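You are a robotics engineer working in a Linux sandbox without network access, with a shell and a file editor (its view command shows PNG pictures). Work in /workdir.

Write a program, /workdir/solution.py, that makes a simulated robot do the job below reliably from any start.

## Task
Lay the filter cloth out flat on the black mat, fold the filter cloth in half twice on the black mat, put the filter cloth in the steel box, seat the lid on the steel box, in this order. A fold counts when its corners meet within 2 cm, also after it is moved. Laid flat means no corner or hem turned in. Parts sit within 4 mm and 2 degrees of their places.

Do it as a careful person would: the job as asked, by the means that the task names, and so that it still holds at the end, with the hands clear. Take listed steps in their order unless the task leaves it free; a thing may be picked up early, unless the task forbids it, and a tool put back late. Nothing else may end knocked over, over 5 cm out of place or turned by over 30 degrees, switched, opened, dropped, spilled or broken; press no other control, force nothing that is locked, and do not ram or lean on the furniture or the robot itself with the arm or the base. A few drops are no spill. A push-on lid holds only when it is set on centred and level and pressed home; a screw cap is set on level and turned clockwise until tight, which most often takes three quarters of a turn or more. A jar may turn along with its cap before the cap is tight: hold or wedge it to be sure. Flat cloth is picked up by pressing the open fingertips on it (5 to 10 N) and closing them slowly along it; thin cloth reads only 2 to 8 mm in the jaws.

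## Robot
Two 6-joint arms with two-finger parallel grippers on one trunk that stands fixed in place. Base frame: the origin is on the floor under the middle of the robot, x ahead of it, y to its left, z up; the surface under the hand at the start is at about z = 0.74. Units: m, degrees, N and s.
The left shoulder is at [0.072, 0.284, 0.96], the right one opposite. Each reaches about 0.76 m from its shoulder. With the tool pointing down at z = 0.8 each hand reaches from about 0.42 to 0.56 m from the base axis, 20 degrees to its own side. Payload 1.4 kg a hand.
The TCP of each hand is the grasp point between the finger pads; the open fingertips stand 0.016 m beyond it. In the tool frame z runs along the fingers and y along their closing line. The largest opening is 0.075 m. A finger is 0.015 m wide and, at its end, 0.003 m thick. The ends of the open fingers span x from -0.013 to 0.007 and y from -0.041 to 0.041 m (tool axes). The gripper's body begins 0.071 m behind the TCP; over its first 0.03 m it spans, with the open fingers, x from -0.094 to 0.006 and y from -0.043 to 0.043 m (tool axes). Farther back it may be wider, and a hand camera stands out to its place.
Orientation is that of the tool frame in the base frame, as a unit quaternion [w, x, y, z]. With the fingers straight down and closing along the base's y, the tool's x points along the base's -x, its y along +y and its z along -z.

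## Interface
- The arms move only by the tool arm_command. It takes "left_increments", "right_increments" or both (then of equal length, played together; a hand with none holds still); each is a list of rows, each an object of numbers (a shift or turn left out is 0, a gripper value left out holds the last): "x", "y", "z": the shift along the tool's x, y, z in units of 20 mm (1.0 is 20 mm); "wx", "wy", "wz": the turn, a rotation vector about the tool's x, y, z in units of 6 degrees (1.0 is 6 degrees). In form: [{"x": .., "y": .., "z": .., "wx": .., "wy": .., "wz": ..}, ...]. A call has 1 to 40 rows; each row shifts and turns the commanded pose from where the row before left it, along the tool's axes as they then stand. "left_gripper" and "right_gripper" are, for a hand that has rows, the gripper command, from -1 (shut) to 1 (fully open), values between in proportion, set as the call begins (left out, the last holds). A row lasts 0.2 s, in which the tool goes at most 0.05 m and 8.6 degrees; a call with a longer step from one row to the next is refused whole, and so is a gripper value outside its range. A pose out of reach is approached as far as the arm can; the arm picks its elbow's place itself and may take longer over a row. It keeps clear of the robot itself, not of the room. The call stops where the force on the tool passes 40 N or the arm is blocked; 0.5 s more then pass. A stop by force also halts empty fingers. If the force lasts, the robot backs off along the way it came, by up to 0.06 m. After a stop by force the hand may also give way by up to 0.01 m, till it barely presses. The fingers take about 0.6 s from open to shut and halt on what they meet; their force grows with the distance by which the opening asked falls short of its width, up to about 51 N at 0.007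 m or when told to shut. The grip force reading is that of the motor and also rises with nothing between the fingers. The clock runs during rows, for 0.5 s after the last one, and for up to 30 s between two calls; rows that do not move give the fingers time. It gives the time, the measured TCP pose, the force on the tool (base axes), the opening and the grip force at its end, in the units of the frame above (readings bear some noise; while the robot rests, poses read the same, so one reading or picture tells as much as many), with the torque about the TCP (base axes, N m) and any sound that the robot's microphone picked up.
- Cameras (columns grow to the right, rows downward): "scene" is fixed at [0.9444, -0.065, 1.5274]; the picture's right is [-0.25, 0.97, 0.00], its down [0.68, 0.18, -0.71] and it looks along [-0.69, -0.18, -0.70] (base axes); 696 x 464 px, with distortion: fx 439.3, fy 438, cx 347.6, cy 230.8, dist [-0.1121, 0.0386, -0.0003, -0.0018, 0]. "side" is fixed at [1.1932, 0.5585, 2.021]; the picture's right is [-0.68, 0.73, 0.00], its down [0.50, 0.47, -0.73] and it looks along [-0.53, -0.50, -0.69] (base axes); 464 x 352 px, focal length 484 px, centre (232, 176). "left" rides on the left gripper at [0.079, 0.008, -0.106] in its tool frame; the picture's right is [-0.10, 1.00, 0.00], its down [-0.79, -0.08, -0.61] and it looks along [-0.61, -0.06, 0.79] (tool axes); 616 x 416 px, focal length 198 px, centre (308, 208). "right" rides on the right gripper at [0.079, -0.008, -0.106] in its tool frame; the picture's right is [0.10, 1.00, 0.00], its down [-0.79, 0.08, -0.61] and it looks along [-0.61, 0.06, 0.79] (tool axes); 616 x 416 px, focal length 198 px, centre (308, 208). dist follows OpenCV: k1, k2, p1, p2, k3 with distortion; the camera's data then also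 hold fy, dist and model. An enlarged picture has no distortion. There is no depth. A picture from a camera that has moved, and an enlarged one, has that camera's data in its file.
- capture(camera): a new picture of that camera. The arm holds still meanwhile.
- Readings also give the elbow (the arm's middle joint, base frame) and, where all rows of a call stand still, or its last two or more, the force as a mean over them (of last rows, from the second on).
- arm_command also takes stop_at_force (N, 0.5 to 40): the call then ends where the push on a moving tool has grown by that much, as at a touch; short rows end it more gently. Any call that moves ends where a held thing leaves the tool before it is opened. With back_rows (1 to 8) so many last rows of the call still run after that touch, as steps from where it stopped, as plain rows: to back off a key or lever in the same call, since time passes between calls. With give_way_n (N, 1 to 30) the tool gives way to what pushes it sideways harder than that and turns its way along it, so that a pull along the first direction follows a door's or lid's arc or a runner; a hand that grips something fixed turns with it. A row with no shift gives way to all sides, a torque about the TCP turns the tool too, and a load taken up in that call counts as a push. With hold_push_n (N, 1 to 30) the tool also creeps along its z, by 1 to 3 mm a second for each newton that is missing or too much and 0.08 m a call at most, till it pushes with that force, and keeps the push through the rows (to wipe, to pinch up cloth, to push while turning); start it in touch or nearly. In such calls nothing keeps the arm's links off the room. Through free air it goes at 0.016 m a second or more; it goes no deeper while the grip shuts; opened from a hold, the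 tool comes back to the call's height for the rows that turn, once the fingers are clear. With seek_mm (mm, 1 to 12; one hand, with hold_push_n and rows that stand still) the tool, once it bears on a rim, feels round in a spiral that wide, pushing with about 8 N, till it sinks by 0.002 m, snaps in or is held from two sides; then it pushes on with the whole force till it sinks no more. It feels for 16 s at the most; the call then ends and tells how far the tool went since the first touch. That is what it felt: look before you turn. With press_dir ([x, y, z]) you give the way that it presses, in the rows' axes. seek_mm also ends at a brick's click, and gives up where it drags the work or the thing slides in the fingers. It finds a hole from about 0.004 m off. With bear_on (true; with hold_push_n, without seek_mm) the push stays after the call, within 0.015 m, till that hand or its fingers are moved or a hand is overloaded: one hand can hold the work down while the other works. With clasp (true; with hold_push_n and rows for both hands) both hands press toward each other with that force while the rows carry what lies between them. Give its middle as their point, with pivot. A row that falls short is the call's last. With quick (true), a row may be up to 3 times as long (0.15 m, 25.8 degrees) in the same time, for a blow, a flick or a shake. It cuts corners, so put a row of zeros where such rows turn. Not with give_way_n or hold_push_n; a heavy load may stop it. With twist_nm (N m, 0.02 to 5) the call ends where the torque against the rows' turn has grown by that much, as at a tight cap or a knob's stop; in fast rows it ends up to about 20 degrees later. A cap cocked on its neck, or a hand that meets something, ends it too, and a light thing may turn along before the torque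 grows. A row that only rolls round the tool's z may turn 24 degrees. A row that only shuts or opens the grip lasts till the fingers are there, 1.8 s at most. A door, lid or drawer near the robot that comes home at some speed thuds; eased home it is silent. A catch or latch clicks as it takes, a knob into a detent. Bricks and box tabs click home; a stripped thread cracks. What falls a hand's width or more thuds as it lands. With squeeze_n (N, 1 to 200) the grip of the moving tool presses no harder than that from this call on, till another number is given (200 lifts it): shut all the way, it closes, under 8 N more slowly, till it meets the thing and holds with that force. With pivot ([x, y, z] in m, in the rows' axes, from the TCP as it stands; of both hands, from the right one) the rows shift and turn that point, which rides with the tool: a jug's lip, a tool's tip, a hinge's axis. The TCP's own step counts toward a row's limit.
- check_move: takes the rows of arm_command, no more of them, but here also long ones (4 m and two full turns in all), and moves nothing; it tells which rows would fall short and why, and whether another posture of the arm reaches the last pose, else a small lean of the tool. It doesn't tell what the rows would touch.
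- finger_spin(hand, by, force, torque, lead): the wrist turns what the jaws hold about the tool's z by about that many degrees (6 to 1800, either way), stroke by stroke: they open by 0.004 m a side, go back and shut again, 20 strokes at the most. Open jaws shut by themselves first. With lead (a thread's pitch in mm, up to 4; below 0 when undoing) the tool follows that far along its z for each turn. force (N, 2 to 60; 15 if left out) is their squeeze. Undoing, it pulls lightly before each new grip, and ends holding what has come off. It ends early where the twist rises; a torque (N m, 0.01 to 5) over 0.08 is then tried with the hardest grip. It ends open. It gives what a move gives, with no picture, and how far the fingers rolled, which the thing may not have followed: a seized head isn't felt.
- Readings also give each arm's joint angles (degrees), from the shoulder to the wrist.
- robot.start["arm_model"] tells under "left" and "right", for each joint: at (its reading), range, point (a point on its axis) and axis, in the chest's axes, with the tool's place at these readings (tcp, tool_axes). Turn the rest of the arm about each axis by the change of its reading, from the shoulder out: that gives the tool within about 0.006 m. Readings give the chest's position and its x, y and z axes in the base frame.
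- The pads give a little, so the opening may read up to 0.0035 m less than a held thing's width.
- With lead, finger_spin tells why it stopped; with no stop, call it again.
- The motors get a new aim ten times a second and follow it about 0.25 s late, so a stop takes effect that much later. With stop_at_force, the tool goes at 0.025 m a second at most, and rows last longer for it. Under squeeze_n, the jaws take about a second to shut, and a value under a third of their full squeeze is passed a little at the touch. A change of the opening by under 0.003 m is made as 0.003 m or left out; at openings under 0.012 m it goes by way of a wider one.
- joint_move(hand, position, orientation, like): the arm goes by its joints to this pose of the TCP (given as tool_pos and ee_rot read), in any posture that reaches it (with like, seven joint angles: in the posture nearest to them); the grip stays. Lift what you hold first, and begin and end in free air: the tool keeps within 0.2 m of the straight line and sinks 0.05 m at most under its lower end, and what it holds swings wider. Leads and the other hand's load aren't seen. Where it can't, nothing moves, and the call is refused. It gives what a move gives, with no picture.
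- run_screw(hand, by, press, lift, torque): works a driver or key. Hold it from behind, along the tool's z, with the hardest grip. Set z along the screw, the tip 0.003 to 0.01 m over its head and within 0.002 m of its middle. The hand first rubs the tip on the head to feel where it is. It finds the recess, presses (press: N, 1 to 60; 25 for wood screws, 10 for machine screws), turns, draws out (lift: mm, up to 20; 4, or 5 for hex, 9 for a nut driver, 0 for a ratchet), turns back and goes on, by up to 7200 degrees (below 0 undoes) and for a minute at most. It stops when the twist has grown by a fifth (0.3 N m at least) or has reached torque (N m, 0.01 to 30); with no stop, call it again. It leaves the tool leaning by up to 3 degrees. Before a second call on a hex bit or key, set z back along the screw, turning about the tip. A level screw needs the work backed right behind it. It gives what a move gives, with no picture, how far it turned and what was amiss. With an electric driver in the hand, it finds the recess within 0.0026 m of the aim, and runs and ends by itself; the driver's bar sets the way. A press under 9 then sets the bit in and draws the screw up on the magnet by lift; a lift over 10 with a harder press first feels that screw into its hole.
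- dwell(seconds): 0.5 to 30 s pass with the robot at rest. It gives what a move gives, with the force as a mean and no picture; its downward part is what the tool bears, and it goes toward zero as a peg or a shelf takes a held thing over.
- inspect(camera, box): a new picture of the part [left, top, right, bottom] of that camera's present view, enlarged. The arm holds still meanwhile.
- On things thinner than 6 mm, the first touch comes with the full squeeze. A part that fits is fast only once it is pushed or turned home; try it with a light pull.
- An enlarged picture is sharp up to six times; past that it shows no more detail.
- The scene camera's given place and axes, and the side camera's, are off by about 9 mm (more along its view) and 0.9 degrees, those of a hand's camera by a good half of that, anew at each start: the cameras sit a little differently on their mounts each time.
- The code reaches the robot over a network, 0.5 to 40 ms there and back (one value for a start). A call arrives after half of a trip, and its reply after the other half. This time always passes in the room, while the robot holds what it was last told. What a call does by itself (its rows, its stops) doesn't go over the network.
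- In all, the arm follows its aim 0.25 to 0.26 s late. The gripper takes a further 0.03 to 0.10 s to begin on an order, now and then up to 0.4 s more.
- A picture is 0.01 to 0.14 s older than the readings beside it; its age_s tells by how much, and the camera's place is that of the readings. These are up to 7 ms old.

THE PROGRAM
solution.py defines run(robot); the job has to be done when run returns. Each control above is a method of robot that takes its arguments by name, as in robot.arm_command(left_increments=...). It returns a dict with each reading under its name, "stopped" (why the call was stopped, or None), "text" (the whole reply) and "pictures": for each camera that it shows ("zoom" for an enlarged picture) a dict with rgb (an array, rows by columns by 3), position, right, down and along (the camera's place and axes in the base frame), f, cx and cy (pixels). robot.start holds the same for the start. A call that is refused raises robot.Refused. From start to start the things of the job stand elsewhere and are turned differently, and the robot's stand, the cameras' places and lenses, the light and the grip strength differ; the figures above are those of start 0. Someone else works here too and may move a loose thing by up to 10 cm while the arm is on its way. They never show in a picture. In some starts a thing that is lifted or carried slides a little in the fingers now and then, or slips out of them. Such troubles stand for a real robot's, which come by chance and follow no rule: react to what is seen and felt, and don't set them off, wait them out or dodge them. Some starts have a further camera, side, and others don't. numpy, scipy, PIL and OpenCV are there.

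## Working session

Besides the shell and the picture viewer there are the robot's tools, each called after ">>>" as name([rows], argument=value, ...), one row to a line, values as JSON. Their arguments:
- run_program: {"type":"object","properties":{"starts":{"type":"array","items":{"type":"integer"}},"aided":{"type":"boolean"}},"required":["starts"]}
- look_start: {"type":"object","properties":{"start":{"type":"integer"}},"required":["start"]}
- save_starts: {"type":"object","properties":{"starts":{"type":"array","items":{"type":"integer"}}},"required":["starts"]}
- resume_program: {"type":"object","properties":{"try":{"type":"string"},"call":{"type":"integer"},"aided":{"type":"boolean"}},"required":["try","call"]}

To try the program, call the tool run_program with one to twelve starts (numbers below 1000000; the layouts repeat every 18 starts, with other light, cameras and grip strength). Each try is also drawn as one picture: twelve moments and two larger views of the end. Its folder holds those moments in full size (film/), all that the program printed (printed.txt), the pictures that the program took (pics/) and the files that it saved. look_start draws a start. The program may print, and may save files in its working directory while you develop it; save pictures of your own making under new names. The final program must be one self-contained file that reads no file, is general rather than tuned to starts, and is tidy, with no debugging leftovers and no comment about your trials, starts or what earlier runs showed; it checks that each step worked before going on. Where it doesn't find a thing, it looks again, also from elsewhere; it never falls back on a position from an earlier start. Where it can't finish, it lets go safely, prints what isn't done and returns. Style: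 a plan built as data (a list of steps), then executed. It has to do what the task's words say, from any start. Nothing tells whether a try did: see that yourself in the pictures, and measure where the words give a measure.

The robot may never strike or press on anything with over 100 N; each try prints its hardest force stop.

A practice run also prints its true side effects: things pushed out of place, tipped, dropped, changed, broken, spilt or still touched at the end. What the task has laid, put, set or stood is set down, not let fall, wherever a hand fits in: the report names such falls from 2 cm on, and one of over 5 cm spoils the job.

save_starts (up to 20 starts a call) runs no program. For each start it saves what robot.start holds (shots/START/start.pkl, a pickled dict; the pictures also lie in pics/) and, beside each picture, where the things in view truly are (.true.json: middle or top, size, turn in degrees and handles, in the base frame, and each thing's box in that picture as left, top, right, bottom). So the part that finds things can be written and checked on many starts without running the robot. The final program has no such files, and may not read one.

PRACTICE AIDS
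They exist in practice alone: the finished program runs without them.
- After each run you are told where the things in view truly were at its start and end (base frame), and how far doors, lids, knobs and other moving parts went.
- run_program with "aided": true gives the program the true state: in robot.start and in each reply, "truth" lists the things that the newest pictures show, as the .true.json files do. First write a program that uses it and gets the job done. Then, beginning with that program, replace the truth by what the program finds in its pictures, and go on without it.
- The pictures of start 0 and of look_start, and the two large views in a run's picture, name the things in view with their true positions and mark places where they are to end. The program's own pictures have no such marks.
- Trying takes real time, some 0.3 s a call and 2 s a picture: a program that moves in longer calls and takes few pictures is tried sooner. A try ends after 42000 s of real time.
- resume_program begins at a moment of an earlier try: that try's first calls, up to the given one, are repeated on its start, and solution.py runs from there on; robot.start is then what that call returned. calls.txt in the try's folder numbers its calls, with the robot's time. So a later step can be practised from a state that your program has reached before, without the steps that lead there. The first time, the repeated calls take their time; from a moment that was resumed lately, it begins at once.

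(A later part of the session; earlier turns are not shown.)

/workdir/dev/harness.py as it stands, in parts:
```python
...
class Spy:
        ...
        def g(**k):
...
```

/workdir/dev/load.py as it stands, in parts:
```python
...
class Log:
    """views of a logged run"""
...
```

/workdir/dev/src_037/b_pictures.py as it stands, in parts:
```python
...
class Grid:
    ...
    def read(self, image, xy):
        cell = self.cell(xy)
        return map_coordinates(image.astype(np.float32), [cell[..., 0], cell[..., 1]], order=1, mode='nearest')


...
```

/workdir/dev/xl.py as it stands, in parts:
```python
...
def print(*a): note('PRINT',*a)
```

```bash
cd /workdir; cat dev/sh2.py; for r in 107 100; do awk '/#### fold the cloth in half 1/{p=1} p' runs/037_start$r/notes.txt | grep -v " SQ \| TIP \|quad" | cut -c1-230; done
```

```text
# sh2.py cols w run:n,a-b ... raw pictures from several runs (non-picture calls are skipped)
exec(open('/workdir/dev/load.py').read())
cols,w=int(sys.argv[1]),int(sys.argv[2]); ims=[]; L={}
for a in sys.argv[3:]:
    run,ns=a.split(':'); G=L.setdefault(run,Log(run))
    for n in [k for p in ns.split(',') for k in range(int(p.split('-')[0]),int(p.split('-')[-1])+1)]:
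        if not G.by[n]['reply'].get('pictures'): continue
        p=next(iter(G.by[n]['reply']['pictures'].values())); im=cv2.imdecode(np.frombuffer(p['rgb'],np.uint8),1)[:,:,::-1].copy()
        im=cv2.resize(im,(w,int(w*im.shape[0]/im.shape[1])),interpolation=cv2.INTER_AREA)[:int(w*.7)]
        cv2.putText(im,f"{run[4:]} {n} {G.by[n]['args']['camera']}",(4,16),0,.55,(0,255,255),2); ims.append(im)
sheet(ims,cols)
[236 252s] #### fold the cloth in half 1
[236 252s]   limp [-43, -1] hem -1 plans 2
[241 265s]  miss [5, 0]
[242 265s]    line l [2, -3]
[245 269s]  miss [2, 0]
[246 269s]    line l [0, -1]
[246 269s] press l [142.  -6.] in -89 face 1 tilt 36 z1 off 2,-1 F11 step 0.0 |
[248 274s]   swept w22 lag -1 z1.7
[255 286s]  miss [-4, -5]
[256 286s]    line r [0, -5]
[259 290s]  miss [1, -1]
[260 290s]    line r [0, -1]
[260 290s] press r [-181.   -7.] in 91 face 1 tilt 6 z-0 off 1,-1 F13 step 0.0 |
[262 295s]   swept w24 lag 1 z-0.8
[265 301s]   span [285, 296]
[267 301s]    hanging tips z [169, 171] span 0.292 w [24, 22] corners(fwd,left,z) [[-25, 150, 31], [10, 162, 24], [-3, -155, 21], [-3, -162, 24]] D [8, 37, 306, 313, 316, 323]
[270 305s]    laid tips z [11, 10] span 0.295 w [24, 22] corners(fwd,left,z) [[-140, 169, 1], [-137, 159, 22], [-146, -158, 24], [-141, -146, 18]] D [15, 23, 305, 314, 318, 328]
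[279 312s] == area 0.0515 open 0.510 top 0.766 [[141, -53, 24], [-177, -47, 22], [-186, -50, 1], [128, -48, 18]] D [15, 23, 305, 314, 318, 328]
[279 312s] shape [163, 330] fill 1.018
[279 312s] shape [163, 330] fill 1.018
[279 312s] #### fold the cloth in half squarely 1
[283 320s]  miss [2, 0]
[298 338s]  miss [1, -1]
[316 352s] == area 0.0516 open 0.510 top 0.766 [[140, -54, 24], [-178, -46, 23], [-186, -50, 1], [127, -49, 18]] D [15, 24, 305, 313, 318, 327]
[316 352s] shape [163, 330] fill 1.020
[316 352s] shape [163, 330] fill 2.040
[316 352s] shape [163, 330] fill 1.020
[316 352s] #### fold the cloth in half again 1
[316 352s] fold plan 2.476 [-173, 101] [-178, -48]
[322 363s]  miss [2, -6] [2, 1]
[322 363s] press l [146. 102.] in -136 face -46 tilt 28 z1 off 2,-6 F8 step 2.4 | press r [128. -56.] in 138 face 48 tilt 34 z3 off 2,1 F10 step 2.4 |
[326 367s]   swept w24 lag 4 z1.8 w27 lag 8 z5.6
[330 368s]    held Scoop l sw0 op40 st2.4 ld8 sl0.85 | w24 z9 pinch 30 tool [[-56, -80, 25], [-57, -83, 25]]
[331 368s]    held Scoop r sw0 op40 st2.4 ld8 sl0.85 | w27 z19 pinch 37 tool [[-6, -1, -5], [-3, -1, -8]]
[333 371s]    LEFT pic333 share 0.09 missed False tool [[-5, 2, -7], [-2, 2, -9]] z [73, 72]
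[340 378s]   snap end pic337 [[-184, -34, 22], [-176, -54, 16], [-186, -50, 1], [-182, -37, 23]] D [4, 18, 19, 22, 26, 26] tips [-163, 86, 16] [-176, -30, 14] w [24, 27]
[349 387s] == area 0.0257 open 0.270 top 0.773 [[-205, -45, 9], [-178, -57, 8], [-186, -50, 1], [-189, -40, 11]] D [13, 14, 17, 20, 21, 30]
[349 387s] shape [163, 170] fill 1.015
[349 387s] boxed [0, 0, 0, 0] [0, 0, 0, 0]
[349 387s] shape [163, 170] fill 1.015
[349 387s] #### put the cloth in the box 1
[354 397s]  miss [-4, -3]
[354 397s] press r [-207.  -58.] in 38 face -52 tilt 0 z-1 off -4,-3 F13 step 5.0 |
[357 402s]   swept w32 lag -2 z3.2
[360 403s]    held Scoop r sw0 op58 st5.0 ld12 sl0.85 | w32 z14 pinch 54 tool [[6, -3, -13], [5, -2, -15], [-14, -3, -12], [-9, -33, 2]]
[368 414s]  miss [-7, -1]
[368 414s] press r [-206.  -54.] in 38 face -52 tilt 0 z-1 off -7,-1 F13 step 7.0 |
[371 418s] !! stopped in row 13 (right hand): the force on the tool passed its limit at 40 N (the readings are from after the stop); the command
[371 418s]   swept w27 lag 23 z-0.7
[374 419s]    held Scoop r sw0 op58 st7.0 ld12 sl0.85 | w27 z13 pinch 29 tool [[2, -1, -9], [-3, -2, -11], [-9, 2, 14], [-21, -3, 9]]
[382 430s]  miss [-11, -3]
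[385 434s]  miss [-5, 1]
[385 434s] press r [-211.  -68.] in 38 face -52 tilt 0 z0 off -5,1 F10 step 3.5 |
[388 439s]   swept w27 lag 9 z0.7
[391 440s]    held Scoop r sw0 op58 st3.5 ld12 sl0.85 | w27 z12 pinch 43 tool [[1, 2, 11], [2, -1, -13], [-12, -5, 10], [0, -1, -17]]
[394 444s] PRINT put the cloth in the box: the folded cloth cannot be taken
[401 448s] == area 0.0264 open 0.280 top 0.768 [[-215, -64, 5], [-178, -58, 1], [-180, -44, 1], [-205, -64, 7]] D [10, 14, 28, 33, 38, 41]
[401 448s] boxed [0, 0, 0, 0] [0, 0, 0, 0]
[401 448s] shape [168, 173] fill 1.045
[401 448s] LEFT UNDONE ['put the cloth in the box', 'seat the lid on the box']
[136 152s] #### fold the cloth in half 1
[136 152s]   limp [1, -1] hem -1 plans 1
[141 164s]  miss [5, -1]
[142 164s]    line l [-1, 0]
[145 168s]  miss [3, -2]
[146 168s]    line l [0, -2]
[149 172s]  miss [2, -2]
[150 172s]    line l [0, -2]
[153 176s]  miss [-1, 2]
[154 176s]    line l [4, -2]
[154 176s] press l [188.  19.] in -89 face 1 tilt 36 z1 off -1,-2 F13 step 0.0 |
[156 181s]   swept w20 lag -2 z2.1
[163 194s]  miss [0, -2]
[164 194s]    line r [0, -3]
[167 198s]  miss [0, 1]
[168 198s]    line r [1, -1]
[168 198s] press r [-138.   17.] in 91 face 1 tilt 6 z1 off 0,-1 F14 step 0.0 |
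[170 202s]   swept w24 lag 0 z0.9
[173 208s]   span [291, 302]
[175 208s]    hanging tips z [167, 172] span 0.298 w [24, 20] corners(fwd,left,z) [[2, 161, 17], [9, 165, 20], [5, -157, 30], [8, -148, 19]] D [9, 15, 309, 313, 318, 322]
[178 212s]    laid tips z [14, 5] span 0.299 w [24, 20] corners(fwd,left,z) [[-148, 167, 1], [-138, 173, 1], [-154, -152, 1], [-150, -158, 1]] D [7, 11, 319, 325, 325, 331]
[187 219s] == area 0.0520 open 0.510 top 0.756 [[173, -55, 1], [-152, -59, 1], [-158, -50, 1], [167, -60, 1]] D [8, 11, 319, 325, 325, 331]
[187 219s] shape [161, 332] fill 1.028
[187 219s] shape [161, 332] fill 1.028
[187 219s] #### fold the cloth in half squarely 1
[191 227s]  miss [0, 0]
[206 242s]  miss [0, -4]
[224 253s] == area 0.0519 open 0.500 top 0.751 [[171, -56, 1], [-154, -53, 2], [-158, -50, 1], [167, -60, 1]] D [5, 6, 321, 325, 325, 329]
[224 253s] shape [162, 330] fill 1.027
[224 253s] shape [162, 330] fill 2.055
[224 253s] shape [162, 330] fill 1.027
[224 253s] #### fold the cloth in half again 1
[224 253s] fold plan 2.646 [-144, 106] [-150, -47]
[225 259s] !! stopped in row 15 (right hand): the arm was blocked; the commanded pose is now the measured one
[225 259s] PRINT fold the cloth in half again: the corners cannot be taken
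[234 264s] == area 0.0519 open 0.500 top 0.751 [[171, -56, 1], [-154, -53, 2], [-158, -50, 1], [167, -60, 1]] D [5, 6, 321, 325, 325, 329]
[234 264s] shape [162, 330] fill 2.054
[234 264s] shape [162, 330] fill 1.027
[234 264s] #### fold the cloth in half again 2
[234 264s] fold plan 2.647 [-144, 106] [-150, -48]
[235 270s] !! stopped in row 15 (right hand): the arm was blocked; the commanded pose is now the measured one
[235 270s] PRINT fold the cloth in half again: the corners cannot be taken
[244 275s] == area 0.0519 open 0.500 top 0.751 [[171, -56, 1], [-154, -53, 2], [-158, -50, 1], [167, -60, 1]] D [5, 6, 321, 325, 325, 329]
[244 275s] shape [161, 330] fill 2.054
[244 275s] shape [161, 330] fill 1.027
[244 275s] #### fold the cloth in half again 3
[244 275s] fold plan 2.830 [-143, 106] [-150, -47]
[252 287s]  miss [3, -8] [6, 16]
[255 292s]  miss [2, -1] [-2, 1]
[255 292s] press l [173. 103.] in -135 face -45 tilt 28 z1 off 2,-1 F8 step 2.4 | press r [172. -56.] in 133 face 43 tilt 36 z2 off -2,1 F10 step 2.4 |
[259 296s]   swept w24 lag 1 z2.1 w31 lag 7 z2.9
[263 297s]    held Scoop l sw0 op40 st2.4 ld8 sl0.85 | w24 z11 pinch 33 tool [[-53, -82, 39], [-48, -95, 47]]
[264 297s]    held Scoop r sw0 op40 st2.4 ld8 sl0.85 | w31 z7 pinch 37 tool [[-5, -2, -7], [10, -2, -9]]
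[266 301s]    LEFT pic266 share 0.00 missed False tool [[-8, 1, -6], [8, 1, -8]] z [75, 63]
[273 307s]   snap end pic270 [[-151, -29, 34], [-152, -54, 3], [-158, -50, 1], [-138, -38, 30]] D [7, 16, 34, 37, 40, 40] tips [-133, 84, 20] [-140, -29, 24] w [24, 27]
[282 315s] == area 0.0249 open 0.250 top 0.770 [[-177, -43, 10], [-153, -54, 2], [-158, -50, 1], [-160, -35, 10]] D [6, 18, 19, 22, 22, 28]
[282 315s] shape [161, 168] fill 0.987
[282 315s] boxed [0, 0, 0, 0] [0, 0, 0, 0]
[282 315s] shape [161, 168] fill 0.987
[282 315s] #### put the cloth in the box 1
[287 326s]  miss [-8, 0]
[290 330s]  miss [0, -1]
[290 330s] press r [-174.  -45.] in 37 face -53 tilt 0 z-1 off -0,-1 F5 step 5.0 |
[293 334s]   swept w32 lag 8 z1.4
[296 336s]    held Scoop r sw0 op58 st5.0 ld12 sl0.85 | w32 z13 pinch 44 tool [[-16, -3, -2], [4, -1, -18], [-23, -3, -7], [-4, -2, -33]]
[304 346s]  miss [-13, -2]
[307 350s]  miss [-1, 1]
[307 350s] press r [-179.  -58.] in 37 face -53 tilt 0 z-0 off -1,1 F6 step 7.0 |
[310 355s]   swept w31 lag 4 z8.0
[313 356s]    held Scoop r sw0 op58 st7.0 ld12 sl0.85 | w31 z15 pinch 48 tool [[-18, -2, 0], [-5, -1, -23], [4, -1, -27], [-10, -27, 2]]
[314 357s] !! right hand out of reach, approached as far as the arm can: row 2 (row 2: the arm would meet the robot's body; short by 0.004 m and
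[321 366s]  miss [-13, -1]
[324 370s]  miss [-4, -1]
[324 370s] press r [-183.  -73.] in 37 face -53 tilt 0 z-1 off -4,-1 F12 step 3.5 |
[327 375s]   swept w32 lag 3 z0.9
[330 376s]    held Scoop r sw0 op58 st3.5 ld12 sl0.85 | w32 z18 pinch 49 tool [[-4, -2, -2], [2, -21, 13], [4, -2, -25], [14, -3, -32]]
[333 380s] PRINT put the cloth in the box: the folded cloth cannot be taken
[340 384s] == area 0.0261 open 0.270 top 0.765 [[-202, -72, 15], [-169, -66, 1], [-163, -54, 1], [-185, -76, 13]] D [13, 18, 22, 33, 36, 45]
[340 384s] boxed [0, 0, 0, 0] [0, 0, 7, 0]
[340 384s] #### spread the cloth out 4
[345 395s]  miss [-1, -1]
[345 395s] press l [-23.  76.] in -139 face -49 tilt 0 z-1 off -1,-1 F8 step 1.3 |
[348 399s]   swept w37 lag -1 z-0.5
[350 400s]    held Scoop l sw0 op34 st1.3 ld0 sl0.85 | w37 z13 pinch 29 tool [[-11, -157, 28]]
[356 418s] anchor right True
[362 418s] == area 0.0202 open 0.220 top 0.777 [[-11, 18, 1], [-13, 44, 1], [-23, 71, 1], [-2, 35, 1]] D [14, 19, 26, 29, 42, 54]
[362 418s] #### spread the cloth out 5
[367 428s]  miss [3, 3]
[367 428s] press l [-14.  18.] in 102 face 12 tilt 0 z-1 off 3,3 F10 step 1.3 |
[370 432s]   swept w26 lag 3 z-0.5
[372 433s]    held Scoop l sw0 op34 st1.3 ld0 sl0.85 | w26 z13 pinch 25 tool [[-2, 1, -16]]
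[383 450s] == area 0.0321 open 0.330 top 0.783 [[-121, 209, 21], [30, 15, 1], [22, -45, 4], [-96, 195, 31]] D [30, 61, 222, 247, 269, 292]
[383 450s] LEFT UNDONE ['spread the cloth out', 'lay its corners flat', 'turn the cloth the right way', 'fold the cloth in half', 'fold the cloth in half squarely', 'fold the cloth in half again', 'put the cloth in the box', 'seat
```

```bash
cd /workdir; python3 dev/sh2.py 4 480 037_start107:266-279,337-349
```

```text
(no output)
```

View /workdir/dev/t.png

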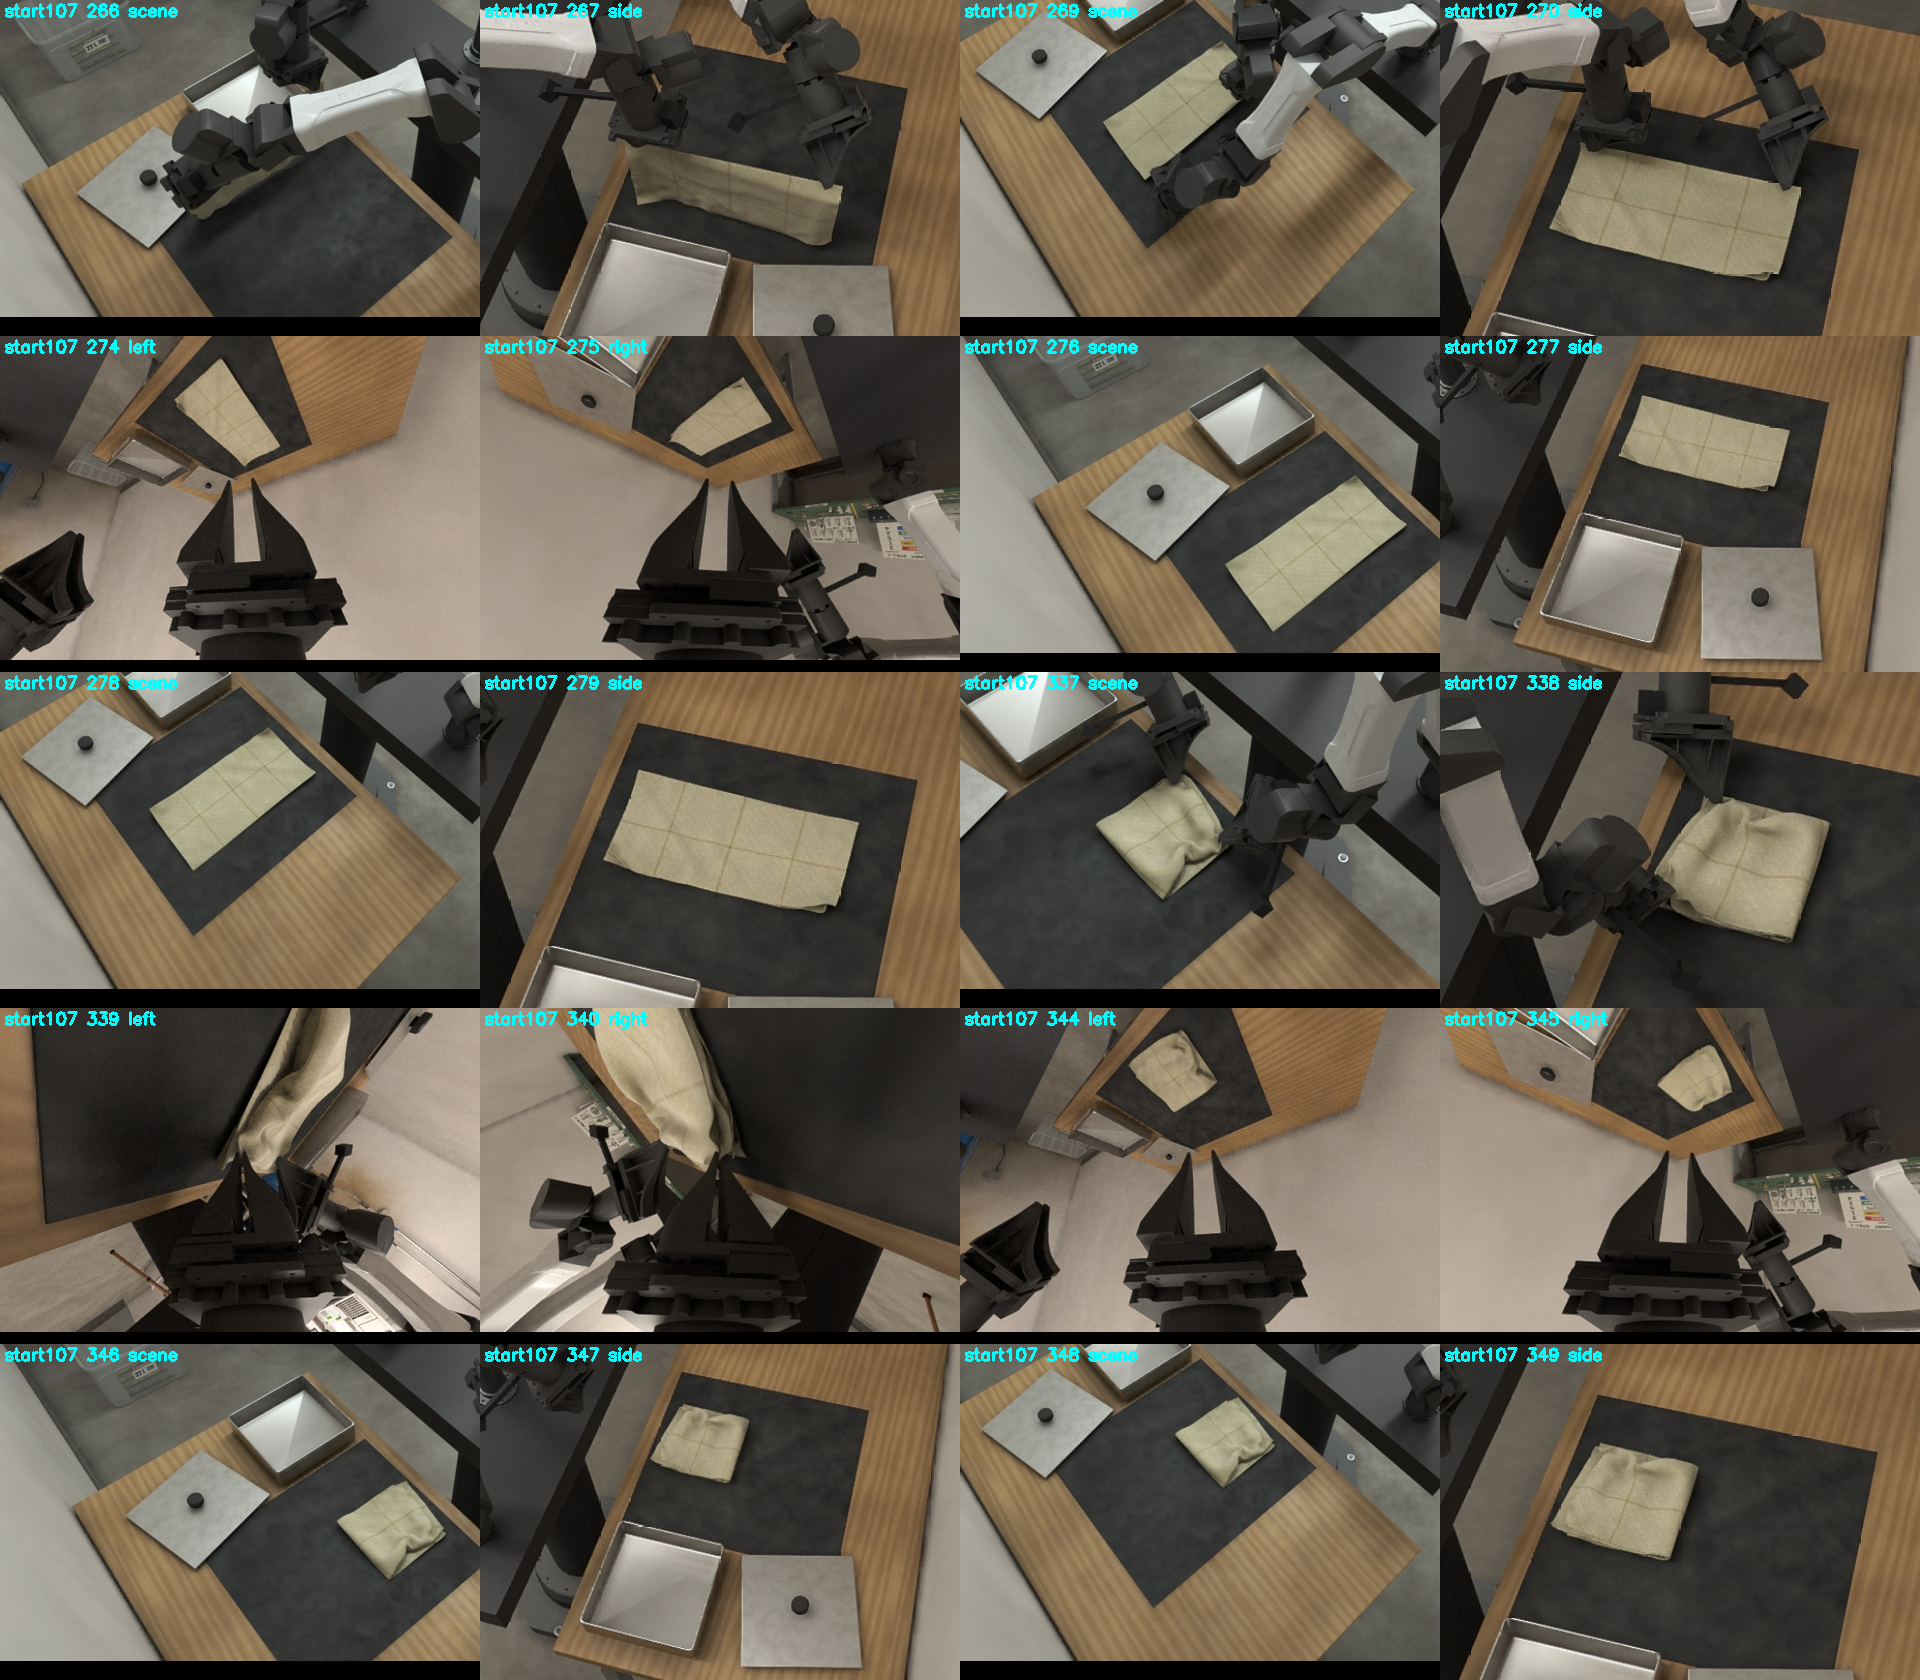

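```bash
cd /workdir; cat > dev/an87.py <<'EOF'
# F2: tips before and after the release, relative to the near pair's mean (ahead, side-out)
import sys,re,numpy as np,glob
for f in sorted(sum((glob.glob(f'/workdir/runs/{p}*/notes.txt') for p in sys.argv[1:]),[])):
    order=None; end=None
    for l in open(f):
        m=re.search(r' limp .* hem (-?1)',l)
        if m:
            side=int(m[1]); near=F[:,0]<F[:,0].mean(); bottom=(F[:,1]-F[:,1].mean())*side<0
            order=[int(np.flatnonzero((near==a)&(bottom==b))[0]) for a,b in((1,1),(1,0),(0,0),(0,1))]
        m=re.search(r'press l.*tilt (\d+).*press r.*tilt (\d+)',l)
        if m: tilts=m[1],m[2]
        m=re.search(r'snap end pic(\d+) (\[\[.*?\]\]).*tips (\[.*?\]) (\[.*?\])',l)
        if m: end=(np.array(eval(m[2])),np.array(eval(m[3])),np.array(eval(m[4])),m[1])
        m=re.search(r'== area.*?(\[\[.*?\]\])',l)
        if m:
            C=np.array(eval(m[1]),float)
            if end is not None and order:
                o=np.r_[F[order[:2],:2].mean(0),0]; S=np.array([1,side,1]); g=lambda p:str(((p-o)*S).round().astype(int)).replace('  ',' ').replace('[ ','[')
                loose,other=(end[1],end[2]) if side>0 else (end[2],end[1])
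                print(f.split('/')[3][1:].replace('_start',':'),end[3],f'{side:+d}','x0 %.0f'%o[0],'loose',g(loose),'other',g(other),'| held FT',g(end[0][order[2]]),'FB',g(end[0][order[3]]),'| after FT',g(C[order[2]]),'FB',g(C[order[3]]),'NB',g(C[order[0]]),'NT',g(C[order[1]]))
            end=None; F=C
EOF
python3 dev/an87.py 035 036 037
```

```text
35:55 312 -1 x0 -139 loose [5 -54 20] other [18 -121  16] | held FT [6 -28 39] FB [24 -39 29] | after FT [-11 -12  1] FB [8 -21 18] NB [-6 0 3] NT [8 2 8]
35:56 233 +1 x0 -220 loose [6 -21 14] other [16 -119  15] | held FT [2 -6 27] FB [14 -7 19] | after FT [-8 8 3] FB [6 5 8] NB [-4 0 1] NT [4 7 4]
35:57 311 +1 x0 -206 loose [2 -18 14] other [-2 -116  11] | held FT [-6 -14 22] FB [10 -8 15] | after FT [-18  6 17] FB [4 -2 18] NB [-10  2  4] NT [4 4 11]
35:61 375 -1 x0 -132 loose [9 -32 14] other [14 -130  16] | held FT [3 -18 27] FB [14 -26 15] | after FT [-12 -6  9] FB [6 -16 15] NB [-3 2 1] NT [3 2 2]
35:62 285 -1 x0 -196 loose [8 -23 13] other [14 -112  15] | held FT [-2 -12 27] FB [12 -6 22] | after FT [-8 12 1] FB [10 11 11] NB [-6 -3 3] NT [10 7 1]
35:66 299 +1 x0 -173 loose [-2 -24 13] other [ 6 -118  15] | held FT [-10 -21 21] FB [10 -12 14] | after FT [-19  2  9] FB [10 -6 19] NB [-12  1  6] NT [8 5 12]
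35:68 325 +1 x0 -129 loose [9 -24 17] other [14 -113  15] | held FT [3 -17 24] FB [15 -11 20] | after FT [-5 7 5] FB [15 7 13] NB [-4 -2 1] NT [7 5 3]
35:71 316 -1 x0 -186 loose [4 -23 13] other [20 -123  18] | held FT [6 -2 25] FB [22 -9 21] | after FT [-6 8 2] FB [12 0 15] NB [-4 -4 2] NT [6 5 1]
36:76 344 +1 x0 -210 loose [5 -13 16] other [20 -125  21] | held FT [2 -4 29] FB [9 -2 26] | after FT [-15  6  0] FB [-1 5 8] NB [-4 -3 4] NT [0 2 4]
36:80 367 -1 x0 -199 loose [18 -18 18] other [12 -130  12] | held FT [16 -18 22] FB [19 -14 23] | after FT [-13  4 10] FB [4 -2 19] NB [-3 -2 1] NT [2 2 2]
36:84 290 -1 x0 -185 loose [5 -20 24] other [15 -130  21] | held FT [2 -2 43] FB [15 0 39] | after FT [-14  2  2] FB [3 4 7] NB [-7 -4 2] NT [1 0 4]
36:88 277 +1 x0 -213 loose [8 -11 15] other [20 -127  14] | held FT [1 2 27] FB [14 4 20] | after FT [-4 13 3] FB [12 8 6] NB [-5 -4 1] NT [7 7 3]
37:100 270 -1 x0 -156 loose [16 -22 24] other [23 -136  20] | held FT [5 -22 34] FB [18 -14 30] | after FT [-21 -8 10] FB [-4 -16 10] NB [-2 -2 1] NT [3 2 2]
37:102 317 -1 x0 -186 loose [22 -16 16] other [26 -128  15] | held FT [10 -18 24] FB [20 -12 23] | after FT [-2 2 12] FB [10 -2 12] NB [-4 -2 1] NT [6 2 5]
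37:103 195 +1 x0 -192 loose [14 -14 12] other [20 -126  18] | held FT [4 2 33] FB [8 -6 25] | after FT [0 12 7] FB [10 6 8] NB [-2 -6 1] NT [4 6 2]
37:107 337 -1 x0 -182 loose [6 -18 14] other [19 -134  16] | held FT [-2 -14 22] FB [0 -11 23] | after FT [-23 -3  9] FB [-7 -8 11] NB [-4 2 1] NT [4 9 8]
37:116 355 +1 x0 -198 loose [18 -16 16] other [15 -132  16] | held FT [15 -8 26] FB [21 -16 16] | after FT [7 0 18] FB [11 -8 18] NB [0 -4 7] NT [1 2 9]
37:95 319 +1 x0 -216 loose [17 -18 14] other [35 -123  16] | held FT [15 -7 23] FB [28 -3 12] | after FT [4 3 12] FB [25 -7 15] NB [-4 -2 3] NT [5 6 1]
37:97 388 -1 x0 -140 loose [14 -16 18] other [26 -126  19] | held FT [6 -6 31] FB [16 -4 25] | after FT [0 4 5] FB [16 4 7] NB [-4 -4 2] NT [8 10 5]
37:98 193 +1 x0 -192 loose [12 -8 14] other [24 -124  23] | held FT [2 -3 28] FB [16 -3 18] | after FT [-4 2 21] FB [10 5 18] NB [0 -4 10] NT [-2 6 12]
```

```bash
cd /workdir; for r in 100 102 103 107 116 95 97 98; do grep -A4 "press l.*press r.*step 2.4" runs/037_start$r/notes.txt | grep "held\|swept\|press" | cut -c1-170; done; python3 dev/sh2.py 4 480 037_start107:330-331 037_start100:263-264 037_start102:317-318 037_start103:195-196 037_start100:270-271 037_start98:193-194
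```

```text
[255 292s] press l [173. 103.] in -135 face -45 tilt 28 z1 off 2,-1 F8 step 2.4 | press r [172. -56.] in 133 face 43 tilt 36 z2 off -2,1 F10 step 2.4 |
[259 296s]   swept w24 lag 1 z2.1 w31 lag 7 z2.9
[263 297s]    held Scoop l sw0 op40 st2.4 ld8 sl0.85 | w24 z11 pinch 33 tool [[-53, -82, 39], [-48, -95, 47]]
[264 297s]    held Scoop r sw0 op40 st2.4 ld8 sl0.85 | w31 z7 pinch 37 tool [[-5, -2, -7], [10, -2, -9]]
[303 339s] press l [143. 106.] in -133 face -43 tilt 30 z2 off 0,-6 F8 step 2.4 | press r [141. -59.] in 135 face 45 tilt 32 z4 off 1,5 F8 step 2.4 |
[307 343s]   swept w20 lag 4 z3.8 w25 lag 0 z5.3
[311 344s]    held Scoop l sw0 op40 st2.4 ld8 sl0.85 | w20 z8 pinch 30 tool [[-58, -80, 35], [-54, -92, 41]]
[312 344s]    held Scoop r sw0 op40 st2.4 ld8 sl0.85 | w25 z12 pinch 44 tool [[2, -4, -6], [-12, -3, -3]]
[180 202s] press l [134.  92.] in -134 face -44 tilt 34 z3 off 1,-4 F7 step 2.4 | press r [141. -67.] in 136 face 46 tilt 32 z3 off -2,0 F10 step 2.4 |
[184 206s]   swept w25 lag 3 z5.1 w23 lag 6 z2.9
[188 207s]    held Scoop l sw0 op40 st2.4 ld8 sl0.85 | w25 z13 pinch 42 tool [[0, 3, -14], [-6, 2, -24]]
[189 207s]    held Scoop r sw0 op40 st2.4 ld8 sl0.85 | w23 z19 pinch 28 tool [[-48, 88, 42], [-55, 91, 33]]
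[322 363s] press l [146. 102.] in -136 face -46 tilt 28 z1 off 2,-6 F8 step 2.4 | press r [128. -56.] in 138 face 48 tilt 34 z3 off 2,1 F10 step 2.4 |
[326 367s]   swept w24 lag 4 z1.8 w27 lag 8 z5.6
[330 368s]    held Scoop l sw0 op40 st2.4 ld8 sl0.85 | w24 z9 pinch 30 tool [[-56, -80, 25], [-57, -83, 25]]
[331 368s]    held Scoop r sw0 op40 st2.4 ld8 sl0.85 | w27 z19 pinch 37 tool [[-6, -1, -5], [-3, -1, -8]]
[340 334s] press l [125.  89.] in -136 face -46 tilt 28 z4 off 1,-5 F12 step 2.4 | press r [130. -72.] in 135 face 45 tilt 36 z4 off 1,7 F8 step 2.4 |
[344 338s]   swept w32 lag 1 z6.4 w20 lag 6 z4.8
[348 339s]    held Scoop l sw0 op40 st2.4 ld8 sl0.85 | w32 z12 pinch 43 tool [[7, 4, 3], [3, 4, -10]]
[349 339s]    held Scoop r sw0 op40 st2.4 ld8 sl0.85 | w20 z17 pinch 28 tool [[-34, 90, 57], [-43, 94, 48]]
[304 368s] press l [116. 101.] in -134 face -44 tilt 26 z3 off 2,-4 F10 step 2.4 | press r [116. -60.] in 133 face 43 tilt 32 z6 off 1,5 F9 step 2.4 |
[308 372s]   swept w25 lag -0 z4.3 w23 lag 5 z6.8
[312 373s]    held Scoop l sw0 op40 st2.4 ld8 sl0.85 | w24 z10 pinch 45 tool [[-1, 3, -9], [17, 4, -4]]
[313 373s]    held Scoop r sw0 op40 st2.4 ld8 sl0.85 | w23 z11 pinch 29 tool [[-48, 86, 39], [-39, 97, 51]]
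[373 424s] press l [187. 108.] in -132 face -42 tilt 30 z2 off 3,-2 F8 step 2.4 | press r [187. -52.] in 133 face 43 tilt 36 z4 off 2,1 F10 step 2.4 |
[377 428s]   swept w24 lag -0 z2.8 w24 lag 6 z6.1
[381 430s]    held Scoop l sw0 op40 st2.4 ld8 sl0.85 | w24 z12 pinch 34 tool [[-67, -77, 27], [-59, -83, 37]]
[382 430s]    held Scoop r sw0 op40 st2.4 ld8 sl0.85 | w24 z20 pinch 39 tool [[7, -4, -11], [-6, -3, -14]]
[178 210s] press l [130.  89.] in -134 face -44 tilt 28 z4 off 3,-5 F8 step 2.4 | press r [135. -69.] in 134 face 44 tilt 36 z3 off 0,5 F8 step 2.4 |
[182 214s]   swept w25 lag 8 z3.6 w19 lag 7 z3.6
[186 216s]    held Scoop l sw0 op40 st2.4 ld8 sl0.85 | w25 z16 pinch 36 tool [[8, 0, -3], [-5, 0, -12]]
[187 216s]    held Scoop r sw0 op40 st2.4 ld8 sl0.85 | w19 z12 pinch 27 tool [[-55, 90, 37], [-44, 94, 48]]
```

View /workdir/dev/t.png

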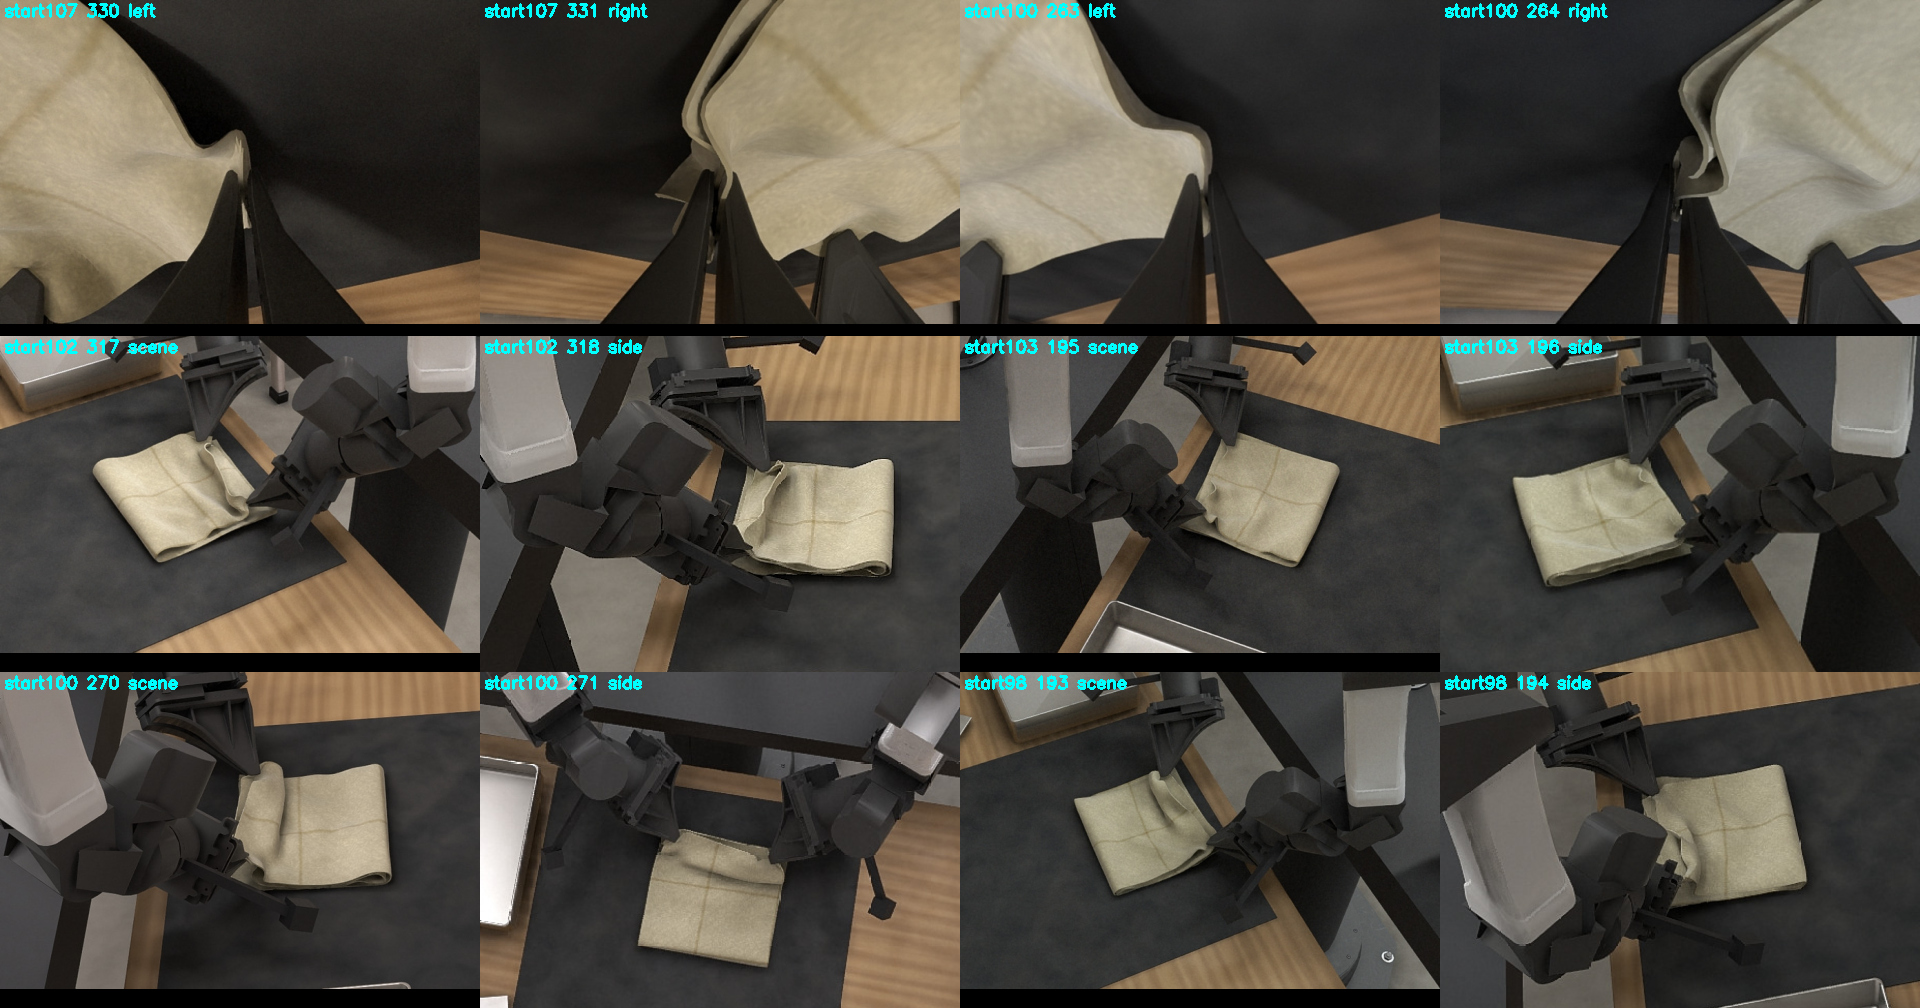

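```bash
cd /workdir; cat dev/an82.py; cat > /tmp/a.py <<'EOF'
exec(open('/workdir/dev/load.py').read())
G=Log('037_start100')
for n in (224,225,226,235):
    e=G.by[n]; print(n,e['name']); print('\n'.join(l for l in e['reply']['text'].split('\n') if not l.startswith(('truth','chest')))[:1400] if e['name']=='arm_command' else '')
EOF
python3 /tmp/a.py; sed -n 1,40p dev/load.py
```

```text
# aim minus reading (deg) after each move:  run a b hand
exec(open('/workdir/dev/load.py').read())
run,a,b,h=sys.argv[1:5]; G=Log(run); i='lr'.index(h); name=HANDS[i]
for n in range(int(a),int(b)+1):
    e=G.by[n]
    if e['name'] in('arm_command','joint_move') and (name+'_increments' in e['args'] or e['args'].get('hand')==name):
        r=e['reply']; ang=np.array(r[name+'_joint angles'])[[0,1,3,4,5,6]]; q=rad(ang-[0,0,0,0,90,0])*JOINT_SIGNS[name]
        aim=G.by[n+1]['aims'][i]; odd=[l for l in r['text'].split('\n') if not l.startswith(('left_','right_','chest','time_s','truth','stops so far')) and 'joints allow' not in l]
        print(n,e['name'][:3],len(e['args'].get(name+'_increments',[])),'q',np.degrees(q).round().astype(int),'aim-q',np.degrees(aim-q).round().astype(int) if G.by[n+1]['name']!='arm_command' else '','z%.0f'%((r[name+'_tool_pos'][2]-MAT_Z)*1e3),'F',np.round(r[name+'_wrist_force']).astype(int),' '.join(odd)[:330])
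224 inspect

225 arm_command
time_s: 259.1
left_tool_pos: [0.5995, 0.1235, 0.8514]
left_ee_rot: [0.202, 0.384, 0.894, -0.115]
left_wrist_force: [-2.9, 1.2, -0.6]
left_torque: [-0.02, -0.01, 0.03]
left_grip_width: 0.0401
left_finger_force: 0.0
left_joint angles: [15.5, 66.9, 0.0, 31.3, 59.9, 74.1, -27.9]
left_elbow: [0.313, 0.23, 1.064]
right_tool_pos: [0.5937, -0.0228, 0.8394]
right_ee_rot: [0.241, -0.345, 0.896, 0.144]
right_wrist_force: [3.4, 0.9, 0.8]
right_torque: [0.02, -0.03, -0.03]
right_grip_width: 0.0405
right_finger_force: 0.1
right_joint angles: [24.5, 70.7, 0.0, 28.5, 51.3, 75.6, -13.8]
right_elbow: [0.3049, -0.188, 1.0471]
left joints allow a turn about the tool's z of: [90.0, -150.0]
right joints allow a turn about the tool's z of: [130.0, -100.0]
stops so far: 1
stopped in row 15 (right hand): the arm was blocked; the commanded pose is now the measured one
226 arm_command
time_s: 262.7
left_tool_pos: [0.2476, 0.181, 1.081]
left_ee_rot: [0.194, 0.288, 0.936, -0.054]
left_wrist_force: [2.9, 0.4, 2.8]
left_torque: [-0.1, -0.02, -0.1]
left_grip_width: 0.0401
left_finger_force: 0.0
left_joint angles: [32.7, -17.6, 0.0, 96.2, 78.3, 90.1, -1.5]
left_elbow: [0.0091, 0.3321, 1.2121]
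right_tool_pos: [0.2067, -0.1545, 1.0659]
right_ee_rot: [0.183, -0.369, 0.907, 0.087]
right_wrist_force: [1.9, -0.9, -3.6]
right_torque: [0.08, -0.02, 0.06]
right_grip_width: 0.0405
right_finger_force: 0.3
right_joint angles: [43.7, -22.2, 0.0, 102.7, 76.2, 88.5, -0.3]
right_elbow: [0.0018, -0.3549, 1.2041]
left joints allow a turn about the tool's z of: [130.0, -130.0]
right joints allow a turn about the tool's z of: [130.0, -130.0]
stops so far: 1
235 arm_command
time_s: 269.9
left_tool_pos: [0.6048, 0.1238, 0.8569]
left_ee_rot: [0.211, 0.381, 0.893, -0.115]
left_wrist_force: [1.9, -0.3, 0.2]
left_torque: [-0.01, -0.01, 0.0]
left_grip_width: 0.0401
left_finger_force: 0.1
left_joint angles: [15.3, 67.5, 0.0, 29.2, 60.3, 73.9, -27.8]
left_elbow: [0.315, 0.23, 1.061]
right_tool_pos: [0.591, -0.0264, 0.8307]
right_ee_rot: [0.228, -0.343, 0.9, 0.141]
right_wrist_force: [5.8, 2.1, 1.6]
right_torque: [-0.03, 0.01, -0.02]
right_grip_width: 0.0405
right_finger_force: 0.0
right_joint angles: [24.3, 72.1, 0.0, 27.2, 52.7, 75.8, -13.8]
right_elbow: [0.307, -0.188, 1.0412]
left joints allow a turn about the tool's z of: [90.0, -20.0]
right joints allow a turn about the tool's z of: [130.0, -100.0]
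stops so far: 2
stopped in row 15 (right hand): the arm was blocked; the commanded pose is now the measured one
import sys,pickle,json,time,glob
for f in sorted(glob.glob('/workdir/src/[a-y]_*.py')): exec(compile(open(f).read(),f,'exec'))
np.set_printoptions(precision=3,suppress=True,linewidth=200)
class Log:
    """views of a logged run"""
    def __init__(s,name):
        s.D=pickle.load(open(f'/workdir/runs/{name}/log.pkl','rb')); s.log=s.D['log']; s.by={e['n']:e for e in s.log}
    def survey(s,n):
        k=min(k for k in s.D['states'] if k>=n); sv=Survey.__new__(Survey); sv.__dict__.update(pickle.loads(s.D['states'][k]['survey'])); sv.fixed={k:{**v,'rgb':np.zeros(v['rgb'],np.uint8)} for k,v in getattr(sv,'fixed',{}).items()}; return sv
    def pics(s): return [(e['n'],e['name'],e['args']['camera']) for e in s.log if e['name'] in('capture','inspect')]
    def view(s,n,register=True):
        e=s.by[n]; cam=e['args']['camera']; p=dict(next(iter(e['reply']['pictures'].values())))
        p['rgb']=cv2.imdecode(np.frombuffer(p['rgb'],np.uint8),1)[:,:,::-1]
        sv=s.survey(n); v=sv.view(cam,p)
        if cam in HANDS and register:
            if e['name']=='capture': v.registered=sv.register(v)
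            else:
                m=max(k for k,nm,c in s.pics() if k<n and nm=='capture' and c==cam); w=s.view(m); v.place,v.axes=w.place,w.axes
        v.hidden=s.rig(n,sv).hidden(v)
        return v
    def rig(s,n,sv=None):
        st=dict(s.D['start'])
        for e in s.log:
            if e['n']<=n: st.update({k:v for k,v in e['reply'].items() if k.startswith(('left_','right_'))})
        r=type('R',(),dict(start=st)); return Rig(r,sv or s.survey(n))
    def looks(s):
        'groups of pictures taken without a move between'
        out=[];cur=[]
        for e in s.log:
            if e['name'] in('capture','inspect'): cur.append(e['n'])
            elif cur: out.append(cur);cur=[]
        return out+([cur] if cur else [])
    def rounds(s):
        return [ns for ns in s.looks() if s.by[ns[0]]['name']=='inspect' and s.by[ns[-1]]['name']=='capture' and len(ns)>=3]
    def corners(s,ns):
        T=next((t for t in map(s.truth,ns) if t),None); return None if T is None else s.to_mat(T['own_corners'])
    def truth(s,n,name='filter cloth'):
        T=s.by[n]['reply'].get('truth') or []; return next((t for t in T if t['name']==name),None)
    def to_mat(s,p):
        m=s.D['extra']['mat'] if s.D.get('extra') else next(t for t in s.D['start']['truth'] if t['name']=='black mat')
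```

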